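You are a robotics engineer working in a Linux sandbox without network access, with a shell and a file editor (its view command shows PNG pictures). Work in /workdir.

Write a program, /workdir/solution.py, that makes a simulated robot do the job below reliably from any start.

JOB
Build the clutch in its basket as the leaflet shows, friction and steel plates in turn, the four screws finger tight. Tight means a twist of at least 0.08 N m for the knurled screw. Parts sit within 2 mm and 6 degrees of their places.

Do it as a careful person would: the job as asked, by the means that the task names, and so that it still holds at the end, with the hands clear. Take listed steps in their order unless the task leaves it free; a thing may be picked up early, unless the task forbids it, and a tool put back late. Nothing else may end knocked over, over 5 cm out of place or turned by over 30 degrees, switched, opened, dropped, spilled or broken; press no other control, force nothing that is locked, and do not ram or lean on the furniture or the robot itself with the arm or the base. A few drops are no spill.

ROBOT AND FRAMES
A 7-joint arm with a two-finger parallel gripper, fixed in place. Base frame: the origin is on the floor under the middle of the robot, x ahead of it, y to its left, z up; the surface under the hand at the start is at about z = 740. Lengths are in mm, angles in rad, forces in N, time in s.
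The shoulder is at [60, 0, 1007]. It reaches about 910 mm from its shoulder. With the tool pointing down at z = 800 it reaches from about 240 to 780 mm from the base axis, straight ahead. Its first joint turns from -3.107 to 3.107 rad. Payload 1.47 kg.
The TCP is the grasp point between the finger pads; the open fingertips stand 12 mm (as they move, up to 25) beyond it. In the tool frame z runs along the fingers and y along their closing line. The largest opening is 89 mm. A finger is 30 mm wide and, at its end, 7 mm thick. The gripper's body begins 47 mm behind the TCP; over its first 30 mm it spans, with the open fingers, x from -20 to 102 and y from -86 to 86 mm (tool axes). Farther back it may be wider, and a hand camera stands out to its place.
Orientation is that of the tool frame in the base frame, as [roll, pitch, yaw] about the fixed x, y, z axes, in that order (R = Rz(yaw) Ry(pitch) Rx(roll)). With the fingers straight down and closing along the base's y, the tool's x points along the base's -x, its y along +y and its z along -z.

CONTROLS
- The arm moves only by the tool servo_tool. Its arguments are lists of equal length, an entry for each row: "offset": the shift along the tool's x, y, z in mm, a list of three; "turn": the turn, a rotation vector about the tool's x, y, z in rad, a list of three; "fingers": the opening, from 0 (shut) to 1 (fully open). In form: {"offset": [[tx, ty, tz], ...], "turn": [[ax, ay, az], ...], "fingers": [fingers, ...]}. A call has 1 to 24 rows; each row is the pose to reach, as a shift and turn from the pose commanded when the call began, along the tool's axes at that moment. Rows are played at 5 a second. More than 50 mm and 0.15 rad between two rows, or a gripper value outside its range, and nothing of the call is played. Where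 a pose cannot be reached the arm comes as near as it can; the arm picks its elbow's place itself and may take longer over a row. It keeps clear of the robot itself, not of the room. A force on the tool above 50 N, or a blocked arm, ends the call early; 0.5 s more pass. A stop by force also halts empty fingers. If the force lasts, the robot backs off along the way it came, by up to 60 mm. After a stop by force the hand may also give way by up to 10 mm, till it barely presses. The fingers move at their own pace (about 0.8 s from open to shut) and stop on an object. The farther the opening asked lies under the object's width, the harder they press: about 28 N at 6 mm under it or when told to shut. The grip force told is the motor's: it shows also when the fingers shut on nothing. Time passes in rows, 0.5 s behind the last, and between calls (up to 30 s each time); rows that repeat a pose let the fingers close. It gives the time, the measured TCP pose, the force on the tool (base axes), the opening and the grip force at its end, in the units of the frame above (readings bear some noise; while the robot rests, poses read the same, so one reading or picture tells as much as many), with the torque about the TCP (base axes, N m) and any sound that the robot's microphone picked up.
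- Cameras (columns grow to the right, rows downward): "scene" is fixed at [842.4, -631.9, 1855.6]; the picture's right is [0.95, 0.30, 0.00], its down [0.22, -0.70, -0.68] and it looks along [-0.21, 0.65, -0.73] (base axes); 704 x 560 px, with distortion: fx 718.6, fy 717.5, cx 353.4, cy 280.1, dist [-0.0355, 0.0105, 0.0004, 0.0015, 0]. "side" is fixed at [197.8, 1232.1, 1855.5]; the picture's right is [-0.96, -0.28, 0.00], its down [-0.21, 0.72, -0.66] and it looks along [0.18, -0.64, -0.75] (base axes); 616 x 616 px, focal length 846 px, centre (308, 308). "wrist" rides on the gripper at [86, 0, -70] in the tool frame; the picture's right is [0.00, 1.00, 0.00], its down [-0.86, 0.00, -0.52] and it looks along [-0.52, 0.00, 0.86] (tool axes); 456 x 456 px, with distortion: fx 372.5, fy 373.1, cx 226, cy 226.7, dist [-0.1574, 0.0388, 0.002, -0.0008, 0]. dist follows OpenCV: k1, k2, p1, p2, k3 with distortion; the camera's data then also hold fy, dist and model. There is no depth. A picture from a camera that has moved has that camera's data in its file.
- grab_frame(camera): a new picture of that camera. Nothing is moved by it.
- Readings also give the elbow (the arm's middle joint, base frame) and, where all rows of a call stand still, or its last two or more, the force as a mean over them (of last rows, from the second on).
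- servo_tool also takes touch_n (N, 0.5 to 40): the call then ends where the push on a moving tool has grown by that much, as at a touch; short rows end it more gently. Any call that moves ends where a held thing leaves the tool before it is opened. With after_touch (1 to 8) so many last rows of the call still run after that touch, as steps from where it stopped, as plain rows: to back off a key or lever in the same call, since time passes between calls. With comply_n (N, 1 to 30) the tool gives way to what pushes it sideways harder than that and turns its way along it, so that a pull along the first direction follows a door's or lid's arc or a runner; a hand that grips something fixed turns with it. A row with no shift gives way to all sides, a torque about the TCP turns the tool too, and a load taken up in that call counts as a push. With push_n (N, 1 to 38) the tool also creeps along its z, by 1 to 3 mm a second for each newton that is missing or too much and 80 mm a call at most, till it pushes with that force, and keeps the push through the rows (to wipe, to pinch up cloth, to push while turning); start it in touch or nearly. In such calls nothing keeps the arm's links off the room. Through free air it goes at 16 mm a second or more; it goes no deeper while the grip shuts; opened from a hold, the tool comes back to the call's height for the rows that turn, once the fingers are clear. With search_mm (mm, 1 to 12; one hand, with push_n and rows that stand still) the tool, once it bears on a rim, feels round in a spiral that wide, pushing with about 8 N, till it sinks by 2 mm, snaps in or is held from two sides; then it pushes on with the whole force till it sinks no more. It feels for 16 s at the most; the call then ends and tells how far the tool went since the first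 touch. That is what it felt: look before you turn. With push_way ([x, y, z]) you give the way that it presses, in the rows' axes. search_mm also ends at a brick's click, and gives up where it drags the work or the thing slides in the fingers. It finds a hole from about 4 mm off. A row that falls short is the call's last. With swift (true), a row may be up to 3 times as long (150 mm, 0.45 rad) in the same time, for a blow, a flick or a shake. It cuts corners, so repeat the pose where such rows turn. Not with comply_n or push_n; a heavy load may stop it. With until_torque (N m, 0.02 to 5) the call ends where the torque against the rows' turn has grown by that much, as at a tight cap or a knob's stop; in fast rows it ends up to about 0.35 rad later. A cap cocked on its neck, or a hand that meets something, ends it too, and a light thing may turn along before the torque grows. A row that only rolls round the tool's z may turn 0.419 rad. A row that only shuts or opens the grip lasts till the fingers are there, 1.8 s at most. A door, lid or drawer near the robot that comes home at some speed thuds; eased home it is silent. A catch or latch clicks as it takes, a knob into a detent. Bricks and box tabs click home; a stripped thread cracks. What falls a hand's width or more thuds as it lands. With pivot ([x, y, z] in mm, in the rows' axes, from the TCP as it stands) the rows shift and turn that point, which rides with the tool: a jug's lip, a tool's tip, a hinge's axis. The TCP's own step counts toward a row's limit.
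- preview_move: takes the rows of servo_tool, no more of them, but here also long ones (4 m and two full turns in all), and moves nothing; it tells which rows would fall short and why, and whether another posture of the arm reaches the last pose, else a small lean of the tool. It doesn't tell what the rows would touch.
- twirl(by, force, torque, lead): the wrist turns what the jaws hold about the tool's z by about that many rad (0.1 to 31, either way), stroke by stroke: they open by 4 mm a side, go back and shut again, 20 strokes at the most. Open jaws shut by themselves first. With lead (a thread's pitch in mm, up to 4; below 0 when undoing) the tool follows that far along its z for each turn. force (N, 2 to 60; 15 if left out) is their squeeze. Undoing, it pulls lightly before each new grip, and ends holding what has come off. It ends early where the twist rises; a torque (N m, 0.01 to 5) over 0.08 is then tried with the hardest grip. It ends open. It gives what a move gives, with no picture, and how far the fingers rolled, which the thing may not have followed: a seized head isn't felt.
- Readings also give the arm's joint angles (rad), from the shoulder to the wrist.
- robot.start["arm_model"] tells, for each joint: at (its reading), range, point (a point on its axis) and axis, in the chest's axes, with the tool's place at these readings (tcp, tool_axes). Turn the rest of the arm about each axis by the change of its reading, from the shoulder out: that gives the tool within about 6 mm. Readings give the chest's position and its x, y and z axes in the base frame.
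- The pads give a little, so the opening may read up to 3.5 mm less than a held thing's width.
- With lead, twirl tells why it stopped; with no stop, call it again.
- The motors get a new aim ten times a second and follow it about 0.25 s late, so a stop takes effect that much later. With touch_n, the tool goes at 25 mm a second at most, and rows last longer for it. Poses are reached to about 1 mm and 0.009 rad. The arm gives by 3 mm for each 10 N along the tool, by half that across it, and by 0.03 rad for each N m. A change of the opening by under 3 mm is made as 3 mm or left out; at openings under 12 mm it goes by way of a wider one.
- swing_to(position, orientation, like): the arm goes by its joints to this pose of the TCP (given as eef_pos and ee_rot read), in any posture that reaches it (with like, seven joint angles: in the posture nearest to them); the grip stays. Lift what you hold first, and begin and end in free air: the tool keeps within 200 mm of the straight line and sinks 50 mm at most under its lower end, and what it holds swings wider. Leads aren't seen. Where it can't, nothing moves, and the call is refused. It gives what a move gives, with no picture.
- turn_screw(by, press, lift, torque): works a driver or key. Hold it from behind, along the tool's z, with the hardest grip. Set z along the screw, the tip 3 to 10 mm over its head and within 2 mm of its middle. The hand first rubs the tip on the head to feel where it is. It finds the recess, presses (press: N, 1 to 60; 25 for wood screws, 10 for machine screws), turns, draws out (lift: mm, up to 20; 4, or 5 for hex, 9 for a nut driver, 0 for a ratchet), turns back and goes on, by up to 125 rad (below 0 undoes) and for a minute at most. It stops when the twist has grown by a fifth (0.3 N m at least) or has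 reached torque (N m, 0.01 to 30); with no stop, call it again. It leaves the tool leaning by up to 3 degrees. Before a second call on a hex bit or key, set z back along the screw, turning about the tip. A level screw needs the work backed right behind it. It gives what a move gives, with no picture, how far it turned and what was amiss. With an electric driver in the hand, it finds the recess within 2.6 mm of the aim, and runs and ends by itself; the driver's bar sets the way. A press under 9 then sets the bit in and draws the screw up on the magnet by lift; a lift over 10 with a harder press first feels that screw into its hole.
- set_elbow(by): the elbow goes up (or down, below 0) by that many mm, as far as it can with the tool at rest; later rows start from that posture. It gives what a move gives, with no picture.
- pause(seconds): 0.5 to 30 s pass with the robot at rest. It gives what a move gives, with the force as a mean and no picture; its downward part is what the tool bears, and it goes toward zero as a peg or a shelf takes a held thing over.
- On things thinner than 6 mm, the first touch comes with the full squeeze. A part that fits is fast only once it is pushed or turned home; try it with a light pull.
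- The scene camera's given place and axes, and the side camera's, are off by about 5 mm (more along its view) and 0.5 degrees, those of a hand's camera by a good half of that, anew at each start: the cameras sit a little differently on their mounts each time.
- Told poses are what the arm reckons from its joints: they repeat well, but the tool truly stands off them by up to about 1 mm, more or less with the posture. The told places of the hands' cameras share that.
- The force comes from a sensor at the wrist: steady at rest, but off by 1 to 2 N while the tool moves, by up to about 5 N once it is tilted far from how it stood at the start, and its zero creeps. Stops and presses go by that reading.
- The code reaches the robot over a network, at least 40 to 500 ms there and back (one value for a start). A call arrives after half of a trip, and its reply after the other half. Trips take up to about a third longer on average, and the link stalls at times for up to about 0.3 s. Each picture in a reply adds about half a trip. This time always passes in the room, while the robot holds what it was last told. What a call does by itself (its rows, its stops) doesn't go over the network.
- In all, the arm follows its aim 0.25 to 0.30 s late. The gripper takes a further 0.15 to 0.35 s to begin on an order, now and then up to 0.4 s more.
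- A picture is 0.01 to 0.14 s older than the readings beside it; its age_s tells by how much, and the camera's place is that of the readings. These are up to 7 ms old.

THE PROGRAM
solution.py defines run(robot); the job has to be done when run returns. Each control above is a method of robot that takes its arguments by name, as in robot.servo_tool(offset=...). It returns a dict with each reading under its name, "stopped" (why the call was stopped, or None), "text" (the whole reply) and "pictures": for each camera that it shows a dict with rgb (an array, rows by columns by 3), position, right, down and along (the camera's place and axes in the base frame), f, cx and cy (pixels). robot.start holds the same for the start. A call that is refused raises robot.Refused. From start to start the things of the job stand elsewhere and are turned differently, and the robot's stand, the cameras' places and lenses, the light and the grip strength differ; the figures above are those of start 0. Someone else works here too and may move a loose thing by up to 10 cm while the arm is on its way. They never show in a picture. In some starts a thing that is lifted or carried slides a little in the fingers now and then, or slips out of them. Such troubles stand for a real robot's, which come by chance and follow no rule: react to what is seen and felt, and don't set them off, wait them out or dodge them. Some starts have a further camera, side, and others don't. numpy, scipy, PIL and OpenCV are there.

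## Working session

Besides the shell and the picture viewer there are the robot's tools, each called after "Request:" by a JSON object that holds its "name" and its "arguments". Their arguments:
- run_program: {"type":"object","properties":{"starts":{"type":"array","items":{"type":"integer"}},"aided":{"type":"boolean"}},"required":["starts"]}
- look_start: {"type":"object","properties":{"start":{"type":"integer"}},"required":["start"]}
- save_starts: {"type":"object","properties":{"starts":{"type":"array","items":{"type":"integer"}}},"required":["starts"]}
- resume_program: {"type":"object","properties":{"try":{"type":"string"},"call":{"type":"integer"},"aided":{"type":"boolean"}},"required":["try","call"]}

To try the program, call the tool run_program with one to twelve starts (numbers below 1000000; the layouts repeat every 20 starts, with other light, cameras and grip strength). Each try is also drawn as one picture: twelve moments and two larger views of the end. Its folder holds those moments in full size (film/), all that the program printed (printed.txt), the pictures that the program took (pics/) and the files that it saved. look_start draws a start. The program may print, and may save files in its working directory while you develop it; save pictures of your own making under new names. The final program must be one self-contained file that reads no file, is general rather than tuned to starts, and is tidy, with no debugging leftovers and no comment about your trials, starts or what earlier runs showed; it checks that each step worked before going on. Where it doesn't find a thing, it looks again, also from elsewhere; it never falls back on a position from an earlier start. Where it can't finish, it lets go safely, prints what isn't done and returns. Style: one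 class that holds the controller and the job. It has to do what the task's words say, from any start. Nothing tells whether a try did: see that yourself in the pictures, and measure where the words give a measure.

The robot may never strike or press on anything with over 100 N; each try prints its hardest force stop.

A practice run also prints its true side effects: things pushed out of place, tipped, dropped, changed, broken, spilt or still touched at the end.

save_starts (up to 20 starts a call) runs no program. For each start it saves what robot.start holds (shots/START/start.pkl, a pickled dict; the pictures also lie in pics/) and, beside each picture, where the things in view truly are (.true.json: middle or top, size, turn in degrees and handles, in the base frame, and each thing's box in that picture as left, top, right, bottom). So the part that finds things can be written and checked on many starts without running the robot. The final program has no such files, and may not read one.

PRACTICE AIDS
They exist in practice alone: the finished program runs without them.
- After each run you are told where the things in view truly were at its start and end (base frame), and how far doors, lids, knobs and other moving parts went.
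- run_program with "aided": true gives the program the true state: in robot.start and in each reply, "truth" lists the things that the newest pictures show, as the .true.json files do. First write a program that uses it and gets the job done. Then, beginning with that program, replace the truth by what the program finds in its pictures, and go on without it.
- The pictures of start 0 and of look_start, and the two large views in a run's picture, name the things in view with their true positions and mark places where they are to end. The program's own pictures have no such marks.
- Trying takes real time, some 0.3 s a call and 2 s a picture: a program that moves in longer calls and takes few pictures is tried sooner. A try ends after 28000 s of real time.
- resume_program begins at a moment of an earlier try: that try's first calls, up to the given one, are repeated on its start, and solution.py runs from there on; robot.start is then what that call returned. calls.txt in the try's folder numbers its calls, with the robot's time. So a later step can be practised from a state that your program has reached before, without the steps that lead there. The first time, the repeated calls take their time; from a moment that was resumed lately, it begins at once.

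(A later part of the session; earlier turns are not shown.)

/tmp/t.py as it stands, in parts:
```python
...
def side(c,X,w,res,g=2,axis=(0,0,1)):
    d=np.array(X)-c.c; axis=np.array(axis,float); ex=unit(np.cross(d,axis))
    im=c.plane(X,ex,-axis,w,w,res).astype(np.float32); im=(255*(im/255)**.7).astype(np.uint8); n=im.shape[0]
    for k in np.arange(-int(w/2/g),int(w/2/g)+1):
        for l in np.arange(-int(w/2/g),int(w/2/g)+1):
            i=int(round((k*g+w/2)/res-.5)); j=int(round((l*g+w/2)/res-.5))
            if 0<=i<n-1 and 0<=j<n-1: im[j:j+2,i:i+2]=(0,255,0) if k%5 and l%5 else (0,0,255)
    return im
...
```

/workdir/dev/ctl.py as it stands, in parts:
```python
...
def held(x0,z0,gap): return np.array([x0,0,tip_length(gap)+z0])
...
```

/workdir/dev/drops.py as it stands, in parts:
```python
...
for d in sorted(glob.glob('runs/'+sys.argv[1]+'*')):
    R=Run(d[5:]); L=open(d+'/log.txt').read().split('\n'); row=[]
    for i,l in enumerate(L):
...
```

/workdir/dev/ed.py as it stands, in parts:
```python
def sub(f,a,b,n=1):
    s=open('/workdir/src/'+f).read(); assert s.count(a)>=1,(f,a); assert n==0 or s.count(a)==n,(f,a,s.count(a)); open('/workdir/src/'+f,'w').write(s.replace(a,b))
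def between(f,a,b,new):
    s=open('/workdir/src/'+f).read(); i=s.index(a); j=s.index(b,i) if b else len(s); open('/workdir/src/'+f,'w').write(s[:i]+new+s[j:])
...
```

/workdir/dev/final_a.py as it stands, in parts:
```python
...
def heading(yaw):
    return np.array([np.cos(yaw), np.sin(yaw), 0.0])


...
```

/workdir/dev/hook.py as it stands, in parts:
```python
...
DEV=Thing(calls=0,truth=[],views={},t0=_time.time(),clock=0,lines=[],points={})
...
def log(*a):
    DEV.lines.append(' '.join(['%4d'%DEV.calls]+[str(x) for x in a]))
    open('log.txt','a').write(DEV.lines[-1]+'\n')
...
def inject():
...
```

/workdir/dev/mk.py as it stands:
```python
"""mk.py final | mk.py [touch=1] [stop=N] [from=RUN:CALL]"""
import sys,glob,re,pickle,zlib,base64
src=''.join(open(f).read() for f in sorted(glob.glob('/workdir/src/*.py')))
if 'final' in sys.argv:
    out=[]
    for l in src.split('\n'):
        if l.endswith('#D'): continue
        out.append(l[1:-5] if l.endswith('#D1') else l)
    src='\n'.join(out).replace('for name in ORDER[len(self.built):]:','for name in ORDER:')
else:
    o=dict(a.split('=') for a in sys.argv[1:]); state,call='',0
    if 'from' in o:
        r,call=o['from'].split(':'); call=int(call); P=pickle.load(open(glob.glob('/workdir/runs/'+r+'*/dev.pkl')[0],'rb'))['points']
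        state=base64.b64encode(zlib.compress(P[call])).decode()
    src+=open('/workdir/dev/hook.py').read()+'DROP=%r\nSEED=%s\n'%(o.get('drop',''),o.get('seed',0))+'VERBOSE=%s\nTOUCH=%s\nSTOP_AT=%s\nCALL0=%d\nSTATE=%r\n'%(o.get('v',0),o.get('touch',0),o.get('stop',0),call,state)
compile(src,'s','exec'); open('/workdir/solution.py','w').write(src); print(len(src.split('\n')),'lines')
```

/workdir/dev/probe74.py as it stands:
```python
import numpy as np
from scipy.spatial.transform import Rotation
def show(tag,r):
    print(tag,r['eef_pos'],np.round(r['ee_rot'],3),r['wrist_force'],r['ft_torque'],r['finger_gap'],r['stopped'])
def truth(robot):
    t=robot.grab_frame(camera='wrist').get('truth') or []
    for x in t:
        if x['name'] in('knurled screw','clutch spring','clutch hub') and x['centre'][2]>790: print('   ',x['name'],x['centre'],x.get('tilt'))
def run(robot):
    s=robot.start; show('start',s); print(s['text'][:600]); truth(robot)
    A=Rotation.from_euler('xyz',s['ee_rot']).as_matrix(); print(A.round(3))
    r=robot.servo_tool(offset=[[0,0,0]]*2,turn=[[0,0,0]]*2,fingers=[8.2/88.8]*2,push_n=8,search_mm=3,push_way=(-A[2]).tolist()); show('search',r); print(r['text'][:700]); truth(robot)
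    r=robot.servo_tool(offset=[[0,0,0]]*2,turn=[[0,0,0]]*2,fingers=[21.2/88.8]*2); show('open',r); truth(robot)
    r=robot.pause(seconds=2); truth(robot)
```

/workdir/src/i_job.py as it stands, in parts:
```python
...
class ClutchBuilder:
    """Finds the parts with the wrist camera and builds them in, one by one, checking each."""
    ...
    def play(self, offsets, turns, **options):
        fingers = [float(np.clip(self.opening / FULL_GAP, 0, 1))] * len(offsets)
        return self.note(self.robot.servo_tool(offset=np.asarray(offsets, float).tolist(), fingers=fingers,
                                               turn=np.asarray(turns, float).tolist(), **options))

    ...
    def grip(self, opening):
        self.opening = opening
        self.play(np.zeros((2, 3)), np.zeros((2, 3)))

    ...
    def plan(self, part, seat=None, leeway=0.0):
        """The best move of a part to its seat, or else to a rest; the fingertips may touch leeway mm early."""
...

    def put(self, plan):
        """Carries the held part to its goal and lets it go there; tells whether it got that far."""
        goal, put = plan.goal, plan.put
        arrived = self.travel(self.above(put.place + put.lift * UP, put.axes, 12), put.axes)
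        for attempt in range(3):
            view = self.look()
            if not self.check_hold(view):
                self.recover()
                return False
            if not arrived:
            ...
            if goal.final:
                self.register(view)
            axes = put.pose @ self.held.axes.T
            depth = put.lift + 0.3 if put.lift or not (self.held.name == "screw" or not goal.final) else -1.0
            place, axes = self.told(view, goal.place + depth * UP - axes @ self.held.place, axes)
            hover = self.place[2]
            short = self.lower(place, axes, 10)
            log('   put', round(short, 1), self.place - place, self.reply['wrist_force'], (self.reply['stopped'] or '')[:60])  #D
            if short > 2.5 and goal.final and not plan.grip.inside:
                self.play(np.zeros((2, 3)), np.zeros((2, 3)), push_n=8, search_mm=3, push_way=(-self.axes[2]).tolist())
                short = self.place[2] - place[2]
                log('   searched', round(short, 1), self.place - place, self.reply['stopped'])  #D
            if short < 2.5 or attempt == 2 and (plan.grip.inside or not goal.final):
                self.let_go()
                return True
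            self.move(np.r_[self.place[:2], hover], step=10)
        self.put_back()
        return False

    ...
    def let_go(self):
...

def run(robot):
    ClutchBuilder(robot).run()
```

Request:
{"name": "resume_program", "arguments": {"try": "039_start74", "call": 880, "aided": true}}

```text
start 74: the program ran to its end; ended at 1306 s after 7 calls; force stops 0; side effects: cl screw3 is still touched; picture: runs/040_start74/film.png
truly, at the start (base frame, mm): thrust washer middle [538.0, 351.0, 758.0], turned -45.0 degrees; clutch hub middle [498.0, 130.0, 761.0], turned -35.0 degrees; friction plate middle [192.0, 426.0, 757.0], turned -23.0 degrees; steel plate middle [699.0, -22.0, 757.0], turned -45.0 degrees; friction plate middle [294.0, 321.0, 757.0], turned -19.0 degrees; steel plate middle [802.0, -125.0, 757.0], turned -38.0 degrees; friction plate middle [304.0, 534.0, 757.0], turned -15.0 degrees; steel plate middle [912.0, -14.0, 757.0], turned -31.0 degrees; friction plate middle [406.0, 429.0, 757.0], turned -11.0 degrees; push pin middle [757.0, 277.0, 763.0], turned -37.0 degrees; thrust bearing middle [733.0, 171.0, 769.0], turned -47.0 degrees; pressure plate middle [808.0, 88.0, 761.0], turned -40.0 degrees; clutch spring middle [385.0, 113.0, 755.0], turned 153.0 degrees; clutch spring middle [423.0, 182.0, 749.0], turned -135.0 degrees; clutch spring middle [491.0, 233.0, 748.0], turned -132.0 degrees; clutch spring middle [544.0, 296.0, 755.0], turned 68.0 degrees
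truly, at the end (base frame, mm): thrust washer middle [622.0, 254.0, 786.0], turned 47.0 degrees; clutch hub middle [622.0, 255.0, 809.0], turned -45.0 degrees; friction plate middle [622.0, 255.0, 794.0], turned -135.0 degrees; steel plate middle [622.0, 255.0, 801.0], turned 45.0 degrees; friction plate middle [622.0, 255.0, 798.0], turned -135.0 degrees; steel plate middle [623.0, 255.0, 796.0], turned 45.0 degrees; friction plate middle [622.0, 255.0, 808.0], turned -135.0 degrees; steel plate middle [622.0, 255.0, 806.0], turned 46.0 degrees; friction plate middle [622.0, 255.0, 803.0], turned -90.0 degrees; push pin middle [623.0, 254.0, 812.0], turned -44.0 degrees; thrust bearing middle [623.0, 254.0, 810.0], turned -11.0 degrees; pressure plate middle [622.0, 255.0, 812.0], turned 45.0 degrees; clutch spring middle [595.0, 254.0, 814.0], turned 138.0 degrees; clutch spring middle [649.0, 255.0, 814.0], turned 126.0 degrees; clutch spring middle [622.0, 281.0, 814.0], turned -99.0 degrees; clutch spring middle [622.0, 228.0, 814.0], turned -170.0 degrees
start [649.7, 230.4, 852.2] [-2.397 -1.571  0.824] [-2.2, -1.1, 1.7] [-0.16, 0.04, -0.27] 16.0 stopped in row 3: the force on the tool changed by as much as was asked; the commanded pose now lies on the row's line, as far along as the tool got
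clock: 1294.0
eef_pos: [649.7, 230.4, 852.2]
ee_rot: [-2.397, -1.571, 0.824]
wrist_force: [-2.2, -1.1, 1.7]
ft_torque: [-0.16, 0.04, -0.27]
finger_gap: 16.0
grasp_force: 20.8
joint angles: [-0.068, 0.955, 0.052, 1.52, 1.517, 1.557, -2.471]
elbow: [328.7, -15.1, 1133.1]
joints allow a turn about the tool's z of: [5.411, -0.524]
chest position: [0.1, 0.0, 1007.1]
chest axes: [[1.0, 0.0, 0.0], [0.0, 1.0, 0.0], [0.0, 0.0, 1.0]]
stopped in row 3: the force on the tool changed by as much as was asked; the commanded pose now lies on the row's line, as far along as the tool got
    clutch hub [623.0, 255.0, 809.0] 0
    clutch spring [596.0, 254.0, 814.0] 0
    clutch spring [650.0, 255.0, 814.0] 0
    clutch spring [622.0, 281.0, 814.0] 0
    clutch spring [623.0, 228.0, 814.0] 0
[[-0.     1.     0.002]
 [-0.    -0.002  1.   ]
 [ 1.     0.     0.   ]]
search [653.9, 222.7, 848.9] [ 0.478 -1.56  -2.051] [-2.4, -1.6, 9.7] [0.03, 0.05, -0.32] 16.4 None
clock: 1301.1
eef_pos: [653.9, 222.7, 848.9]
ee_rot: [0.478, -1.56, -2.051]
wrist_force: [-2.4, -1.6, 9.7]
mean force: [-2.99, -0.69, 8.51]
ft_torque: [0.03, 0.05, -0.32]
finger_gap: 16.4
grasp_force: 21.0
joint angles: [-0.087, 0.986, 0.059, 1.485, 1.504, 1.573, -2.473]
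elbow: [332.1, -21.0, 1125.1]
joints allow a turn about the tool's z of: [5.411, -0.524]
the tool went since the first touch: [3.9, -8.0, -3.4]
chest position: [-0.1, -0.1, 1007.1]
chest axes: [[1.0, 0.0, 0.0002], [0.0, 1.0, 0.0001], [-0.0002, -0.0001, 1.0]]
    clutch hub [622.0, 255.0, 809.0] 0
    clutch spring [595.0, 254.0, 814.0] 0
    clutch spring [650.0, 254.0, 814.0] 2
    clutch spring [622.0, 281.0, 814.0] 0
    clutch spring [622.0, 228.0, 814.0] 0
open [653.8, 222.8, 848.9] [ 0.44 -1.56 -2.01] [-2.0, -1.0, 1.2] [-0.19, 0.03, -0.3] 21.6 None
    clutch hub [622.0, 255.0, 809.0] 0
    clutch spring [595.0, 254.0, 814.0] 0
    clutch spring [649.0, 255.0, 814.0] 0
    clutch spring [622.0, 281.0, 814.0] 0
    clutch spring [622.0, 228.0, 814.0] 0
    clutch hub [622.0, 255.0, 809.0] 0
    clutch spring [595.0, 254.0, 814.0] 0
    clutch spring [649.0, 255.0, 814.0] 0
    clutch spring [622.0, 281.0, 814.0] 0
    clutch spring [622.0, 228.0, 814.0] 0
```

```bash
cd /workdir; cp solution.py dev/probe74.py; cp dev/final_a.py solution.py; ls runs | tail -2
```

```text
039_start85
040_start74
```

```bash
cd /workdir; ls runs/040_start74/pics; python3 - <<'EOF'
import cv2,glob,numpy as np
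fs=['/workdir/runs/039_start74/pics/931_wrist.png']+sorted(glob.glob('/workdir/runs/040_start74/pics/*_wrist.png'),key=lambda f:int(f.split('/')[-1].split('_')[0]))[-4:-1]
print(fs)
cv2.imwrite('/workdir/v/o.png',np.hstack([cv2.resize(cv2.imread(f)[260:456,166:286],None,fx=3.2,fy=3.2,interpolation=cv2.INTER_CUBIC) for f in fs]))
EOF
```

```text
941_wrist.json
941_wrist.png
943_wrist.json
943_wrist.png
945_wrist.json
945_wrist.png
947_wrist.json
947_wrist.png
['/workdir/runs/039_start74/pics/931_wrist.png', '/workdir/runs/040_start74/pics/941_wrist.png', '/workdir/runs/040_start74/pics/943_wrist.png', '/workdir/runs/040_start74/pics/945_wrist.png']
```

View /workdir/v/o.png

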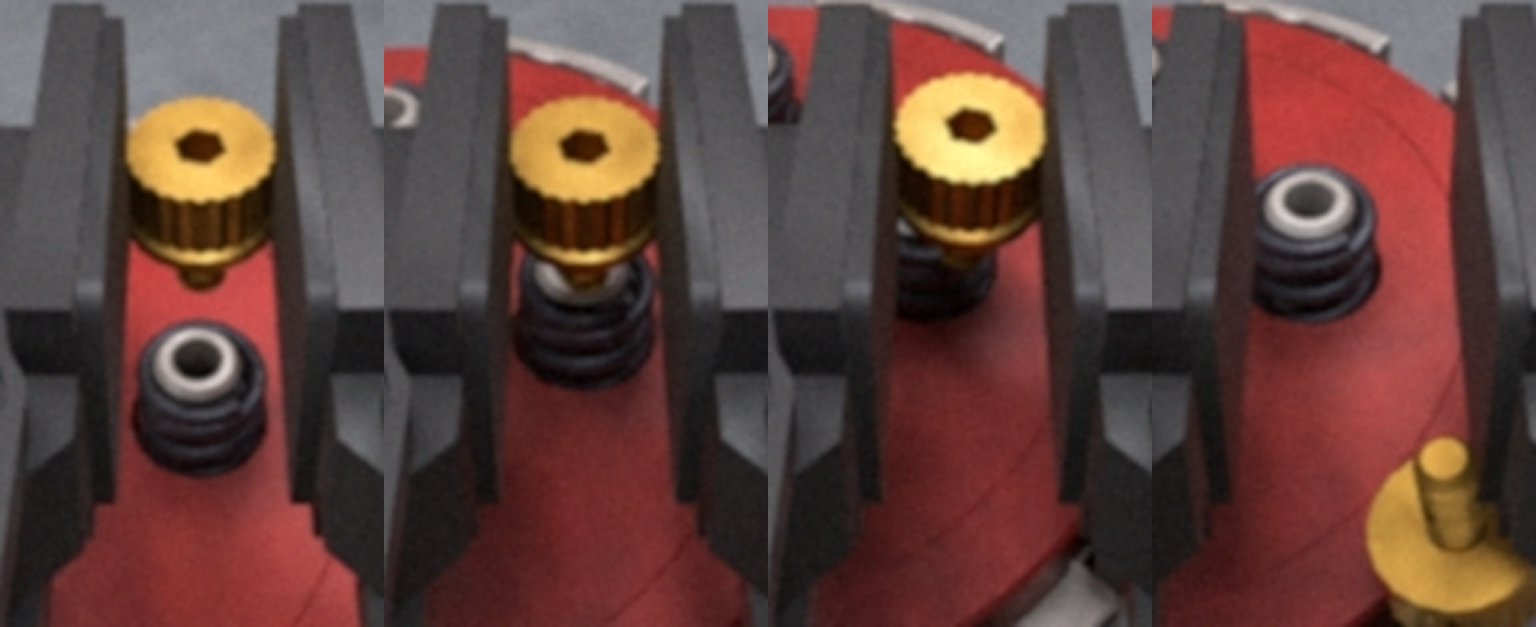

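```bash
cd /workdir; grep -h -B4 -A3 "searched" runs/03[3-8]_*/log.txt | cut -c1-190 | head -120; echo; grep -c "   put " runs/03[56]_*/log.txt | tr '\n' ' ' | sed 's/runs\///g;s/\/log.txt//g'
```

```text
 195    hold [-0.1  -0.27 -0.58] [ 0.  -0.5  0.6] 0.89 37.5
 195    reg [-0.11 -0.02  0.18] -0.01 0.66
 202    put 7.8 [-0.48 -0.48  7.78] [-0.5, -0.4, 0.5] stopped in row 3: the force on the tool changed by as much a
 203 ! servo_tool stopped in row 2: it sank and bears again, or is held from two sides; the commanded pose is now the measured one
 203    searched -1.3 [-0.48 -0.58 -1.32] stopped in row 2: it sank and bears again, or is held from two sides; the commanded pose is now the measured one
 212    reg [ 0.2  -0.15 -0.27] -0.03 0.72
 212    reg [-0.76 -0.32  0.25] -0.06 0.66
 212    inspect [-0.01 -0.34  0.32] 0.75 0.78
--
1227    hold [0.02 0.21 0.02] [ 0. -0. -0.] 0.46 16.3
1227    reg [-0.99 -0.3  -1.35] -0.17 0.36
1235    put 5.4 [0.17 0.63 5.4 ] [2.2, -0.3, 1.3] stopped in row 3: the force on the tool changed by as much a
1236 ! servo_tool stopped in row 2: it sank and bears again, or is held from two sides; the commanded pose is now the measured one
1236    searched -3.2 [ 1.37 -2.57 -3.2 ] stopped in row 2: it sank and bears again, or is held from two sides; the commanded pose is now the measured one
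1246    reg [ 0.24 -0.19 -0.17] 0.02 0.64
1246    reg [-0.1  -0.16 -0.3 ] 0.05 0.57
1246    inspect [0.67 0.08 0.44] 0.88 1.0
--
 164    picked -0.2 37.3 37.8 [0.2, -0.3, 1.8] 27.9 
 171    hold [-0.5  -0.26  0.51] [-1.1 -1.8  4.8] 0.83 37.3
 171    reg [-0.23 -0.16  0.23] -0.01 0.72
 180    put 3.1 [ 0.71 -0.13  3.15] [4.1, 3.8, 1.1] 
 181    searched -2.3 [ 1.31  2.47 -2.25] None
 190    reg [-0.03  0.18 -0.08] -0.02 0.73
 190    reg [-0.15 -0.22 -0.14] -0.07 0.66
 190    inspect [-0.47  0.51 -0.25] 0.79 0.77
--
 779    hold [-0.2  -0.49 -0.2 ] [-0.  0.  0.] 0.71 16.8
 779    reg [ 0.23 -0.38 -0.34] 0.05 0.71
 783    put 25.6 [-0.08  0.76 25.6 ] [-0.4, 0.2, -0.4] stopped in row 2: the force on the tool changed by as much a
 784 ! servo_tool stopped in row 2: it sank and bears again, or is held from two sides; the commanded pose is now the measured one
 784    searched -0.4 [-0.98 -0.74 -0.4 ] stopped in row 2: it sank and bears again, or is held from two sides; the commanded pose is now the measured one
 793    reg [-0.52 -0.08  0.16] -0.06 0.72
 793    reg [-0.25 -0.37 -0.01] 0.03 0.71
 793    inspect [ 0.02 -0.19 -0.13] 0.68 1.0
--
 895    picked -0.1 16.0 16.2 [0.8, -0.5, -0.8] 21.3 
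 902    hold [0.07 0.04 0.08] [0. 0. 0.] 0.65 16.3
 902    reg [-0.57  0.12 -0.87] 0.23 0.27
 912    put 3.8 [ 0.42 -0.86  3.79] [1.2, -0.4, -0.8] stopped in row 3: the force on the tool changed by as much a
 913    searched 1.3 [ 0.52 -1.26  1.29] None
 923    reg [-0.15 -0.59  0.01] 0.11 0.67
 923    reg [-0.46 -0.64 -0.52] 0.19 0.65
 923    inspect [-0.16  0.46  0.3 ] 0.96 1.0
--
 176    picked 0.8 37.6 37.8 [0.2, -0.1, 0.2] 27.6 
 183    hold [ 0.36 -0.14 -1.43] [-0.8 -0.1 -3.4] 0.87 37.6
 183    reg [-0.22  0.17  0.02] -0.04 0.64
 185    put 10.4 [ 0.    0.08 10.43] [0.8, 0.4, -0.4] stopped in row 5: the force on the tool changed by as much a
 186    searched -1.6 [-0.6   0.18 -1.57] None
 195    reg [-0.26  0.02  0.12] -0.09 0.69
 195    reg [-0.52 -0.18 -0.33] 0.01 0.67
 195    inspect [ 0.05 -0.33  0.15] 0.76 0.77
--
 876    hold [0.39 0.35 0.42] [-0. -0. -0.] 0.59 16.1
 876    reg [ 0.37 -0.05 -1.01] -0.29 0.29
 881    put 2.7 [0.03 0.14 2.66] [-1.4, 0.7, 2.9] 
 882 ! servo_tool stopped in row 2: it sank and bears again, or is held from two sides; the commanded pose is now the measured one
 882    searched 2.3 [-0.27 -0.16  2.26] stopped in row 2: it sank and bears again, or is held from two sides; the commanded pose is now the measured one
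 896    reg [-0.08 -0.1  -0.2 ] -0.04 0.66
 896    reg [ 0.03 -0.01 -1.04] -0.1 0.66
 896    inspect [-0.39 -0.64  0.36] 0.92 1.0
--
 795    hold [-0.13 -0.26 -0.13] [-0.  16.4  0. ] 0.92 16.7
 795    reg [-0.88 -0.41 -0.58] 0.09 0.34
 799    put 15.6 [ 1.49  0.68 15.64] [0.4, 0.1, 1.3] stopped in row 2: the force on the tool changed by as much a
 800 ! servo_tool stopped in row 2: it sank and bears again, or is held from two sides; the commanded pose is now the measured one
 800    searched -3.6 [ 1.19  0.28 -3.56] stopped in row 2: it sank and bears again, or is held from two sides; the commanded pose is now the measured one
 813    reg [ 0.21 -0.4   0.15] 0.09 0.71
 813    reg [-0.62 -0.22 -0.36] -0.09 0.67
 813    inspect [-0.1  -0.44 -0.2 ] 0.67 1.0
--
 836    hold [-1.11  0.04 -0.99] [-0.  0. -0.] 0.74 16.7
 836    reg [-0.08 -0.52 -0.41] -0.03 0.68
 840    put 15.0 [ 0.18  0.19 14.96] [0.4, -0.6, 1.0] stopped in row 4: the force on the tool changed by as much a
 841 ! servo_tool stopped in row 2: it sank and bears again, or is held from two sides; the commanded pose is now the measured one
 841    searched -0.8 [-0.82 -0.51 -0.84] stopped in row 2: it sank and bears again, or is held from two sides; the commanded pose is now the measured one
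 851    reg [-0.31  0.14  0.13] -0.12 0.73
 851    reg [ 0.11 -0.61 -0.13] -0.05 0.79
 851    inspect [ 0.62 -0.38 -0.5 ] 0.81 1.0
--
1035    hold [-0.11 -0.03 -0.12] [-0. -0.  0.] 0.68 16.1
1035    reg [-1.77  0.48  0.27] 0.37 0.28
1043    put 4.5 [-0.16  0.23  4.46] [-1.7, 0.0, 0.1] stopped in row 3: the force on the tool changed by as much a
1044 ! servo_tool stopped in row 2: it sank and bears again, or is held from two sides; the commanded pose is now the measured one
1044    searched -1.6 [ 3.64 -1.67 -1.64] stopped in row 2: it sank and bears again, or is held from two sides; the commanded pose is now the measured one
1053    reg [-0.18  0.12 -0.95] -0.05 0.62
1053    reg [-0.1  -0.29 -0.45] 0.0 0.62
1053    inspect [0.74 0.24 0.36] 0.93 1.0
--
 741    steered 65 [ 0.27  0.32 -0.39] [-0.26  0.04  0.44  0.03 -0.27 -0.17  0.1 ]
 745    hold [-0.16 -0.16 -0.17] [ 0. -0. -0.] 0.74 16.7
 745    reg [ 0.04  0.27 -1.04] -0.06 0.37
 751    put 14.2 [ 0.35  0.06 14.16] [-0.6, 0.6, 0.9] stopped in row 2: the force on the tool changed by as much a
 752    searched -0.6 [-0.95 -0.24 -0.64] None
 761    reg [-0.4   0.37 -0.84] -0.1 0.74
 761    reg [-0.35  0.08 -0.53] 0.03 0.78
 761    inspect [-0.55 -0.1  -0.99] 0.77 1.0
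--
1173    picked -0.6 16.4 16.2 [0.2, -1.3, 0.4] 20.6 
1180    hold [ 0.2  -0.07  0.22] [-0. -0.  0.] 0.69 16.4
1180    reg [-0.16  0.92 -0.95] 0.19 0.27
1190    put 4.8 [-0.13  0.3   4.77] [0.8, -0.7, -0.2] stopped in row 3: the force on the tool changed by as much a
1191    searched 0.3 [-2.73  1.1   0.27] None
1201    reg [-0.5  -0.01 -0.19] 0.17 0.58
1201    reg [-0.57  0.12 -0.16] -0.12 0.56
1201    inspect [-0.13  0.6   0.36] 0.94 1.0

035_start41:0 035_start42:24 035_start45:25 035_start52:23 035_start53:23 035_start54:23 035_start55:25 035_start56:23 035_start57:22 035_start58:24 035_start59:24 036_start60:24 036_start61:24 036_start63:23 036_start64:24 036_start66:22 036_start67:23 036_start68:28 036_start69:23 036_start70:24 036_start71:24 
```

```bash
cd /workdir; cat > /tmp/e.py <<'EOF'
exec(open('dev/ed.py').read())
between(J,"            if short > 2.5 and goal.final and not plan.grip.inside:","                self.let_go()\n                return True",
'''            there = short < 2.5 or goal.final and not plan.grip.inside and self.feel_in(place)
            if there or attempt == 2 and (plan.grip.inside or not goal.final):
''')
sub(J,'''    def put(self, plan):
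''','''    def feel_in(self, place):
        """Feels round for the held part's seat; tells whether it sank in there, and not off to the side."""
        self.play(np.zeros((2, 3)), np.zeros((2, 3)), push_n=8, search_mm=3, push_way=(-self.axes[2]).tolist())
        miss = self.place - place
        log('   searched', miss, (self.reply['stopped'] or '')[:60])  #D
        return miss[2] < 2.5 and np.linalg.norm(miss[:2]) < 5.5

    def put(self, plan):
''')
s=open('dev/hook.py').read()
s=s.replace("def run(robot):\n    if DROP: inject()","""def bias():
    _put,_told=ClutchBuilder.put,ClutchBuilder.told; g=np.random.default_rng(SEED)
    def put(s,plan):
        DEV.bias=BIAS*heading(g.uniform(0,6.28)) if plan.goal.final and s.held.name=='screw' else None
        return _put(s,plan)
    def told(s,v,p,a):
        b,DEV.bias=getattr(DEV,'bias',None),None
        if b is not None: log('   BIAS',b); p=p+b
        return _told(s,v,p,a)
    ClutchBuilder.put,ClutchBuilder.told=put,told
def run(robot):
    if BIAS: bias()
    if DROP: inject()""")
open('dev/hook.py','w').write(s)
s=open('dev/mk.py').read()
s=s.replace("+'DROP=%r","+'BIAS=%s\\n'%o.get('bias',0)+'DROP=%r")
open('dev/mk.py','w').write(s)
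EOF
python3 /tmp/e.py; grep -n -A22 "def put(self" src/i_job.py | tail -8; for s in 60 63 64 66 67 68; do echo $s; grep -E "^ *[0-9]+ == screw|plan" runs/036_start$s/log.txt | grep -A1 "== screw" | grep -v "^--" | cut -c1-150 | head -4; done
```

```text
581-            depth = put.lift + 0.3 if put.lift or not (self.held.name == "screw" or not goal.final) else -1.0
582-            place, axes = self.told(view, goal.place + depth * UP - axes @ self.held.place, axes)
583-            hover = self.place[2]
584-            short = self.lower(place, axes, 10)
585-            log('   put', round(short, 1), self.place - place, self.reply['wrist_force'], (self.reply['stopped'] or '')[:60])  #D
586-            there = short < 2.5 or goal.final and not plan.grip.inside and self.feel_in(place)
587-            if there or attempt == 2 and (plan.grip.inside or not goal.final):
588-                self.let_go()
60
 865 == screw 16 clock 1209 real 1595
 874    plan REST grip -0.26 w4.9 [-16.7   0.   23.3] | pick yaw 36 tilt 70 lift 0.0 m 0.88 | put yaw -28 tilt -10 lift 0.0 m 0.95
 900 == screw 16 clock 1279 real 1679
 909    plan final grip -0.09 w16.2 [-14.5   0.   22. ] | pick yaw 149 tilt -3 lift 0.0 m 0.89 | put yaw 58 tilt 90 lift 0.0 m 0.81
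63
 812 == screw 16 clock 1336 real 1773
 823    plan REST grip -0.26 w4.9 [-16.7   0.   23.3] | pick yaw -30 tilt 70 lift 0.0 m 0.89 | put yaw -28 tilt -10 lift 0.0 m 0.95
 852 == screw 16 clock 1410 real 1855
 861    plan final grip -0.09 w16.2 [-14.5   0.   22. ] | pick yaw 149 tilt -3 lift 0.0 m 0.89 | put yaw 73 tilt 90 lift 0.0 m 0.80
64
 806 == screw 16 clock 1485 real 1871
 817    plan REST grip -0.26 w4.9 [-16.7   0.   23.3] | pick yaw 44 tilt 70 lift 0.0 m 0.88 | put yaw -28 tilt -10 lift 0.0 m 0.95
 847 == screw 16 clock 1580 real 1983
 856    plan final grip -0.09 w16.2 [-14.5   0.   22. ] | pick yaw 148 tilt -3 lift 0.0 m 0.89 | put yaw 84 tilt 90 lift 0.0 m 0.80
66
 790 == screw 16 clock 1190 real 1640
 799    plan REST grip -0.26 w4.9 [-16.7   0.   23.3] | pick yaw 69 tilt 70 lift 0.0 m 0.86 | put yaw 28 tilt -10 lift 0.0 m 0.95
 822 == screw 16 clock 1248 real 1711
 831    plan final grip -0.09 w16.2 [-14.5   0.   22. ] | pick yaw -147 tilt -3 lift 0.0 m 0.89 | put yaw -66 tilt 90 lift 0.0 m 0.81
67
 816 == screw 16 clock 1263 real 1603
 825    plan REST grip -0.26 w4.9 [-16.7   0.   23.3] | pick yaw 29 tilt 70 lift 0.0 m 0.89 | put yaw -28 tilt -10 lift 0.0 m 0.95
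 856 == screw 16 clock 1339 real 1694
 865    plan final grip -0.09 w16.2 [-14.5   0.   22. ] | pick yaw 148 tilt -3 lift 0.0 m 0.89 | put yaw 68 tilt 90 lift 0.0 m 0.81
68
 851 == screw 16 clock 1414 real 1929
 863    plan REST grip -0.26 w4.9 [-13.7   0.   26.3] | pick yaw -4 tilt 20 lift 0.0 m 1.00 | put yaw 0 tilt 20 lift 0.0 m 1.00
 887 == screw 16 clock 1479 real 2000
 897    plan REST grip -0.26 w4.9 [-16.7   0.   23.3] | pick yaw 45 tilt 70 lift 0.0 m 0.88 | put yaw -28 tilt -10 lift 0.0 m 0.95
```

```bash
cd /workdir; python3 - <<'EOF'
s=open('dev/hook.py').read()
s=s.replace("    ClutchBuilder.put,ClutchBuilder.told=put,told","    ClutchBuilder.put,ClutchBuilder.told=put,told; ClutchBuilder.fasten=lambda s,p:None")
open('dev/hook.py','w').write(s)
EOF
python3 dev/mk.py from=036_start66:822 bias=2.5 seed=1
```

```text
2063 lines
```

Request:
{"name": "resume_program", "arguments": {"try": "036_start66", "call": 822}}

```text
start 66: the program ran to its end; ended at 2473 s after 653 calls; force stops 0; side effects: none; picture: runs/041_start66/film.png
truly, at the start (base frame, mm): thrust washer middle [364.0, 517.0, 758.0], turned -47.0 degrees; clutch hub middle [296.0, 280.0, 761.0], turned -27.0 degrees; friction plate middle [41.0, 588.0, 757.0], turned -17.0 degrees; steel plate middle [490.0, 148.0, 757.0], turned -49.0 degrees; friction plate middle [154.0, 496.0, 757.0], turned -13.0 degrees; steel plate middle [586.0, 38.0, 757.0], turned -42.0 degrees; friction plate middle [140.0, 709.0, 757.0], turned -9.0 degrees; steel plate middle [704.0, 140.0, 757.0], turned -35.0 degrees; friction plate middle [253.0, 617.0, 757.0], turned -5.0 degrees; push pin middle [706.0, 324.0, 763.0], turned 102.0 degrees; thrust bearing middle [547.0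, 364.0, 769.0], turned -44.0 degrees; pressure plate middle [608.0, 251.0, 761.0], turned -44.0 degrees; clutch spring middle [352.0, 384.0, 755.0], turned 158.0 degrees; clutch spring middle [327.0, 462.0, 763.0], turned -79.0 degrees; clutch spring middle [194.0, 346.0, 763.0], turned -46.0 degrees; clutch spring middle [508.0, 525.0, 755.0], turned -100.0 degrees
truly, at the end (base frame, mm): thrust washer middle [445.0, 431.0, 786.0], turned -135.0 degrees; clutch hub middle [445.0, 431.0, 809.0], turned 45.0 degrees; friction plate middle [445.0, 431.0, 794.0], turned -90.0 degrees; steel plate middle [445.0, 431.0, 801.0], turned 45.0 degrees; friction plate middle [445.0, 431.0, 798.0], turned -90.0 degrees; steel plate middle [446.0, 431.0, 796.0], turned 45.0 degrees; friction plate middle [445.0, 431.0, 808.0], turned -90.0 degrees; steel plate middle [446.0, 431.0, 806.0], turned 45.0 degrees; friction plate middle [445.0, 431.0, 803.0], turned -90.0 degrees; push pin middle [445.0, 432.0, 812.0], turned -176.0 degrees; thrust bearing middle [446.0, 432.0, 810.0], turned -43.0 degrees; pressure plate middle [446.0, 431.0, 812.0], turned -45.0 degrees; clutch spring middle [473.0, 431.0, 814.0], turned 100.0 degrees; clutch spring middle [446.0, 404.0, 814.0], turned -50.0 degrees; clutch spring middle [418.0, 431.0, 814.0], turned -124.0 degrees; clutch spring middle [445.0, 458.0, 814.0], turned -56.0 degrees
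Not finished: the screw could not be built in. Not built in: screw, screw, screw, screw. Screws not tight: 4.
calls 1473 clock 2472.5 real 2202 built 16 surveys 1
```

```bash
cd /workdir; cp dev/final_a.py solution.py; grep -E "BIAS|searched|   put |hold|inspect|SEATED|LOST|==" runs/041_*/log.txt | cut -c1-140
```

```text
 822 == screw 16 clock 0 real 984
 849    hold [ 0.31 -0.46  0.34] [-0. -0. -0.] 0.67 16.0
 849    BIAS [-2.49 -0.18  0.  ]
 859    put 5.1 [0.19 0.19 5.09] [-0.1, -0.1, -0.3] stopped in row 3: the force on the tool changed by as much a
 860    searched [-3.41 -0.51 -0.51] stopped in row 2: it sank and bears again, or is held from t
 870    NOT SEATED [ 0.27  0.97 -0.46] 0.15 1.0
 870 == screw 16 clock 1333 real 1127
 893 == screw 16 clock 1368 real 1159
 920    hold [-0.3   0.18 -0.33] [-0. -0.  0.] 0.49 4.8
 924    put 0.4 [ 0.36 -0.16  0.41] [-0.4, 0.1, 0.5] 
 927 == screw 16 clock 1433 real 1223
 950    hold [-0.46  0.43 -0.4 ] [-0. -0. -0.] 0.68 16.3
 954    put 0.7 [-0.17 -0.81  0.75] [-0.4, 0.0, -0.5] 
 957 == screw 16 clock 1489 real 1271
 985    hold [0.26 0.3  0.25] [-0.  0.  0.] 0.6 16.3
 988    put 0.0 [-0.49  0.58  0.02] [-0.2, 0.0, -0.7] stopped in row 9: the force on the tool changed by as much a
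 991 == screw 16 clock 1557 real 1323
1016    hold [-0.    0.49 -0.  ] [-0. -0. -0.] 0.65 16.0
1020    put 0.2 [-0.22  0.43  0.24] [-0.4, 0.3, -0.6] stopped in row 9: the force on the tool changed by as much a
1023 == screw 16 clock 1614 real 1377
1048    hold [0.03 0.04 0.04] [-0.  0. -0.] 0.66 16.0
1052    put -0.3 [-0.55 -0.08 -0.25] [-0.4, 0.0, -0.7] stopped in row 9: the force on the tool changed by as much a
1055 == screw 16 clock 1674 real 1430
1082    hold [-0.18  0.41 -0.16] [ 0. -0.  0.] 0.66 16.0
1086    put 0.0 [-0.21 -0.29  0.02] [-0.3, 0.2, -0.7] 
1089 == screw 16 clock 1739 real 1489
1112    hold [-0.09  0.08 -0.09] [-0. -0.  0.] 0.63 16.3
1116    put 0.5 [0.04 0.17 0.49] [-0.4, 0.2, -0.8] 
1119 == screw 16 clock 1792 real 1536
1144    hold [0.29 0.29 0.26] [-0. -0. -0.] 0.69 16.3
1148    put 0.7 [0.59 0.61 0.73] [-0.2, 0.4, -0.5] 
1151 == screw 16 clock 1853 real 1595
1176    hold [-0.53  0.16 -0.51] [ 0. -0.  0.] 0.57 16.3
1179    put 0.1 [-0.11  0.48  0.1 ] [-0.3, 0.3, -0.8] stopped in row 9: the force on the tool changed by as much a
1182 == screw 16 clock 1907 real 1647
1206    hold [0.15 0.24 0.15] [-0. -0. -0.] 0.59 16.3
1208    put 0.2 [-0.29  0.1   0.25] [-0.6, -0.3, 0.4] 
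1211 == screw 16 clock 1972 real 1710
1236    hold [-0.05 -0.08 -0.05] [-0. -0. -0.] 0.58 16.0
1238    put 0.4 [-0.13  0.16  0.4 ] [-0.3, 0.1, -0.6] stopped in row 9: the force on the tool changed by as much a
1241 == screw 16 clock 2023 real 1758
1268    hold [ 0.1  -0.16  0.1 ] [-0.  0.  0.] 0.6 16.3
1272    put 0.2 [ 0.29 -0.03  0.21] [-0.4, 0.1, -0.5] 
1275 == screw 16 clock 2083 real 1815
1300    hold [0.53 0.07 0.51] [ 0.  0. -0.] 0.58 16.3
1303    put 0.7 [ 0.08 -0.56  0.73] [-0.4, 0.1, -0.7] 
1306 == screw 16 clock 2138 real 1869
1333    hold [0.18 0.05 0.18] [0. 0. 0.] 0.67 16.0
1335    put 0.2 [-0.09  0.17  0.19] [-0.5, 0.1, -0.7] 
1338 == screw 16 clock 2201 real 1933
1365    hold [-0.03  0.29 -0.03] [ 0.  0. -0.] 0.6 16.0
1369    put 0.5 [ 0.58 -0.02  0.46] [0.0, 0.1, -0.2] stopped in row 9: the force on the tool changed by as much a
1372 == screw 16 clock 2269 real 1997
1397    hold [-0.07  0.15 -0.07] [ 0. -0.  0.] 0.5 16.0
1401    put 0.8 [-0.6   0.    0.81] [-0.1, 0.2, 0.2] 
1404 == screw 16 clock 2330 real 2054
1433    hold [0.04 0.34 0.04] [-0. -0. -0.] 0.73 16.0
1437    put 0.4 [ 0.26 -0.11  0.37] [0.4, -0.1, 0.0] 
1440 == screw 16 clock 2404 real 2133
1467    hold [0.49 0.19 0.49] [ 0.  0. -0.] 0.63 16.3
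1469    put 0.1 [-0.15  0.11  0.09] [-0.5, -0.2, -0.2] 
```

```bash
cd /workdir; sed -n 1,62p runs/041_start66/log.txt | grep -vE "reg |last look|picked" | cut -c1-170; grep -E "^ *[0-9]+ fit|plan" runs/041_start66/log.txt | tail -12 | cut -c1-170; grep -E "^ *(8[2-9][0-9]|9[0-2][0-9]) " runs/036_start66/log.txt | grep -E "fit|plan" | cut -c1-170
```

```text
 822 == screw 16 clock 0 real 984
 831 fit screw [295.1 317.7 748.3] [-0.1  -0.99 -0.05] 0.6 
 831    plan final grip -0.09 w16.2 [-14.5   0.   22. ] | pick yaw -148 tilt -3 lift 0.0 m 0.89 | put yaw -66 tilt 90 lift 0.0 m 0.81
 849    hold [ 0.31 -0.46  0.34] [-0. -0. -0.] 0.67 16.0
 849    BIAS [-2.49 -0.18  0.  ]
 859    put 5.1 [0.19 0.19 5.09] [-0.1, -0.1, -0.3] stopped in row 3: the force on the tool changed by as much a
 860 ! servo_tool stopped in row 2: it sank and bears again, or is held from two sides; the commanded pose is now the measured one
 860    searched [-3.41 -0.51 -0.51] stopped in row 2: it sank and bears again, or is held from t
 870    NOT SEATED [ 0.27  0.97 -0.46] 0.15 1.0
 870 == screw 16 clock 1333 real 1127
 879 fit screw [441.7 459.4 836.1] [0. 0. 1.] 0.47 
 879    plan final grip 0.00 w16.2 [ 1.9  0.  24.1] | pick yaw 39 tilt -20 lift 0.0 m 0.92 | put yaw -4 tilt -20 lift 0.0 m 0.94
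 893 == screw 16 clock 1368 real 1159
 903 fit screw [562.3 491.4 750.7] [ 0.  0. -1.] 0.74 
 903    plan REST grip -0.26 w4.9 [-16.7   0.   23.3] | pick yaw 76 tilt 70 lift 0.0 m 0.85 | put yaw 28 tilt -10 lift 0.0 m 0.95
 920    hold [-0.3   0.18 -0.33] [-0. -0.  0.] 0.49 4.8
 924    put 0.4 [ 0.36 -0.16  0.41] [-0.4, 0.1, 0.5] 
 927 == screw 16 clock 1433 real 1223
 936 fit screw [296.9 314.5 748.3] [-0.12 -0.99 -0.05] 0.58 
 936    plan REST grip 0.00 w16.2 [ 5.5  0.  22. ] | pick yaw 30 tilt 3 lift 0.0 m 0.98 | put yaw -30 tilt 0 lift 0.0 m 0.98
 950    hold [-0.46  0.43 -0.4 ] [-0. -0. -0.] 0.68 16.3
 954    put 0.7 [-0.17 -0.81  0.75] [-0.4, 0.0, -0.5] 
 957 == screw 16 clock 1489 real 1271
 966 fit screw [294.1 314.3 748.1] [-0.93 -0.36 -0.05] 0.52 
 966    plan REST grip -0.06 w16.2 [-0.8  0.  23.8] | pick yaw -32 tilt 23 lift 0.0 m 0.98 | put yaw 30 tilt 20 lift 0.0 m 0.98
 979 REFUSED [285.8 310.4 795.1] [294.71 307.6  785.74] [ 0.94 -0.01 -0.05  2.71 -1.17  0.21  1.64] [ 0.99  0.03 -0.    2.7   1.03  0.18 -1.46] it found no way there; not
 982    steered 50 [ 0.39 -0.2  -0.34] [-0.1  -0.    0.1   0.   -0.03  0.    0.03]
 985    hold [0.26 0.3  0.25] [-0.  0.  0.] 0.6 16.3
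 988    put 0.0 [-0.49  0.58  0.02] [-0.2, 0.0, -0.7] stopped in row 9: the force on the tool changed by as much a
 991 == screw 16 clock 1557 real 1323
1000 fit screw [295.  314.8 748.3] [-0.11 -0.99 -0.05] 0.57 
1000    plan REST grip 0.00 w16.2 [ 5.4  0.  21. ] | pick yaw 30 tilt -7 lift 0.0 m 0.96 | put yaw 30 tilt -10 lift 0.0 m 0.95
1016    hold [-0.    0.49 -0.  ] [-0. -0. -0.] 0.65 16.0
1020    put 0.2 [-0.22  0.43  0.24] [-0.4, 0.3, -0.6] stopped in row 9: the force on the tool changed by as much a
1023 == screw 16 clock 1614 real 1377
1032 fit screw [295.1 314.8 748.1] [-0.11 -0.99 -0.05] 0.58 
1032    plan REST grip 0.00 w16.2 [-5.4  0.  21. ] | pick yaw -149 tilt 7 lift 0.0 m 0.90 | put yaw 74 tilt 10 lift 0.0 m 0.95
1048    hold [0.03 0.04 0.04] [-0.  0. -0.] 0.66 16.0
1052    put -0.3 [-0.55 -0.08 -0.25] [-0.4, 0.0, -0.7] stopped in row 9: the force on the tool changed by as much a
1055 == screw 16 clock 1674 real 1430
1064 fit screw [294.7 315.9 748. ] [-0.58  0.82 -0.05] 0.51 
1064    plan REST grip 0.00 w16.2 [ 5.5  0.  20.5] | pick yaw -109 tilt 3 lift 0.0 m 0.92 | put yaw 55 tilt 0 lift 0.0 m 0.96
1082    hold [-0.18  0.41 -0.16] [ 0. -0.  0.] 0.66 16.0
1284 fit screw [295.2 315.  748.1] [-0.87  0.49 -0.05] 0.58 
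1284    plan REST grip -0.09 w16.2 [-4.2  0.  23.2] | pick yaw -84 tilt 33 lift 0.4 m 0.93 | put yaw -55 tilt 30 lift 0.0 m 0.96
1315 fit screw [295.5 314.3 748. ] [-1.    0.05 -0.05] 0.56 
1315    plan REST grip 0.00 w16.2 [-5.4  0.  21. ] | pick yaw 123 tilt 7 lift 0.0 m 0.91 | put yaw -124 tilt 10 lift 0.0 m 0.91
1347 fit screw [295.9 314.3 748.5] [ 0.33 -0.94 -0.05] 0.5 
1347    plan REST grip 0.00 w16.2 [-5.4  0.  22.9] | pick yaw -122 tilt -13 lift 0.0 m 0.88 | put yaw 123 tilt -10 lift 0.0 m 0.89
1381 fit screw [295.1 314.9 748.6] [-1.    0.04 -0.05] 0.48 
1381    plan REST grip -0.03 w16.2 [-8.2  0.  20.1] | pick yaw 124 tilt 17 lift 0.0 m 0.91 | put yaw 124 tilt 20 lift 0.0 m 0.91
1413 fit screw [294.2 315.3 748.3] [-1.    0.02 -0.05] 0.51 
1413    plan REST grip -0.09 w16.2 [-5.5  0.  24.7] | pick yaw -56 tilt 53 lift 0.6 m 0.90 | put yaw 31 tilt 50 lift 0.0 m 0.94
1449 fit screw [295.3 314.3 748.2] [-0.11 -0.99 -0.05] 0.56 
1449    plan REST grip 0.00 w16.2 [-5.4  0.  21. ] | pick yaw -149 tilt 7 lift 0.0 m 0.90 | put yaw 149 tilt 10 lift 0.0 m 0.90
 831 fit screw [295.  317.8 748.2] [-0.1  -0.99 -0.05] 0.59 
 831    plan final grip -0.09 w16.2 [-14.5   0.   22. ] | pick yaw -147 tilt -3 lift 0.0 m 0.89 | put yaw -66 tilt 90 lift 0.0 m 0.81
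```

```bash
cd /workdir; sed -n 8,24p runs/041_start66/log.txt | cut -c1-170; python3 - <<'EOF'
import cv2,glob,numpy as np
fs=sorted(glob.glob('/workdir/runs/041_start66/pics/*_wrist.png'),key=lambda f:int(f.split('/')[-1].split('_')[0]))
print([f.split('/')[-1][:4] for f in fs[:16]])
ims=[]
for f in fs[4:11]+fs[-1:]:
    im=cv2.imread(f)[70:400,63:393]; im=cv2.resize(im,(390,390),interpolation=cv2.INTER_CUBIC); cv2.putText(im,f.split('/')[-1][:4],(3,14),0,.5,(255,255,255),1,cv2.LINE_AA); ims.append(im)
ims[-1]=cv2.resize(cv2.imread('/workdir/runs/041_start66/film.png')[600:1000,760:1160],(390,390))
cv2.imwrite('/workdir/v/o.png',np.vstack([np.hstack(ims[:4]),np.hstack(ims[4:])]))
EOF
```

```text
 849    BIAS [-2.49 -0.18  0.  ]
 859    put 5.1 [0.19 0.19 5.09] [-0.1, -0.1, -0.3] stopped in row 3: the force on the tool changed by as much a
 860 ! servo_tool stopped in row 2: it sank and bears again, or is held from two sides; the commanded pose is now the measured one
 860    searched [-3.41 -0.51 -0.51] stopped in row 2: it sank and bears again, or is held from t
 870    reg [-0.17 -0.56 -0.4 ] 0.17 0.68
 870    reg [-0.34 -0.48 -0.44] 0.09 0.68
 870    NOT SEATED [ 0.27  0.97 -0.46] 0.15 1.0
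 870 == screw 16 clock 1333 real 1127
 879 fit screw [441.7 459.4 836.1] [0. 0. 1.] 0.47 
 879    plan final grip 0.00 w16.2 [ 1.9  0.  24.1] | pick yaw 39 tilt -20 lift 0.0 m 0.92 | put yaw -4 tilt -20 lift 0.0 m 0.94
 884    last look [0.45 0.45 0.  ] 0.38
 891    picked -0.9 18.4 16.2 [-0.9, -0.7, -0.2] 21.7 
 893 == screw 16 clock 1368 real 1159
 903 fit screw [562.3 491.4 750.7] [ 0.  0. -1.] 0.74 
 903    plan REST grip -0.26 w4.9 [-16.7   0.   23.3] | pick yaw 76 tilt 70 lift 0.0 m 0.85 | put yaw 28 tilt -10 lift 0.0 m 0.95
 907    last look [0.07 0.3  0.  ] 0.88
 913    picked 0.5 4.8 4.9 [-0.2, 0.1, -0.5] 20.1 
['883_', '886_', '889_', '893_', '907_', '926_', '929_', '932_', '935_', '938_', '943_', '957_', '960_', '963_', '967_', '980_']
```

View /workdir/v/o.png

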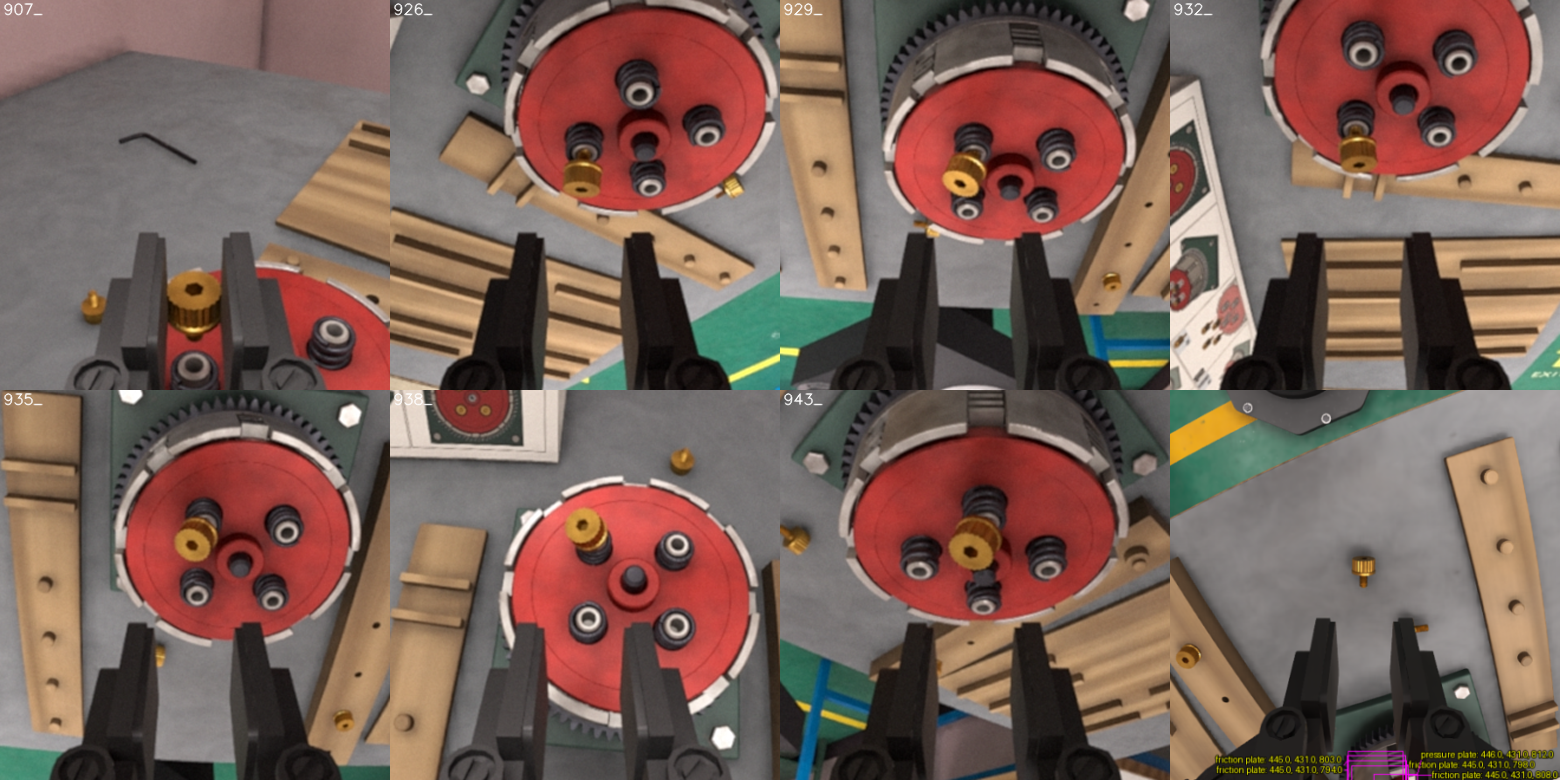

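```bash
cd /workdir; cat dev/sim.py
```

```text
exec(open('/workdir/dev/lab.py').read())
def log(*a): print(*a)
def log_plan(p):
    if p is None: return log('   NO PLAN')
    f=lambda q:'yaw %d tilt %d lift %.1f m %.2f'%(np.degrees(wrap(yaw_and_tilt(q.axes)[0]-bearing(q.place))),round(np.degrees(yaw_and_tilt(q.axes)[1])),q.lift,q.merit)
    log('   plan','final' if p.goal.final else 'REST','grip %.2f w%.1f'%(p.grip.merit,p.grip.width),(-p.grip.axes.T@p.grip.place).round(1),'| pick',f(p.pick),'| put',f(p.put))
def log_part(*a): pass
GR={}
def builder(S):
    b=ClutchBuilder.__new__(ClutchBuilder); vars(b).update(vars(S)); b.gap=88.8; b.shunned=[]
    if not GR: GR.update({name: flat_grips(name) if name in FLAT else rod_grips(name) for name in SEATS})
    b.grips=GR; b.map_out(); return b
```

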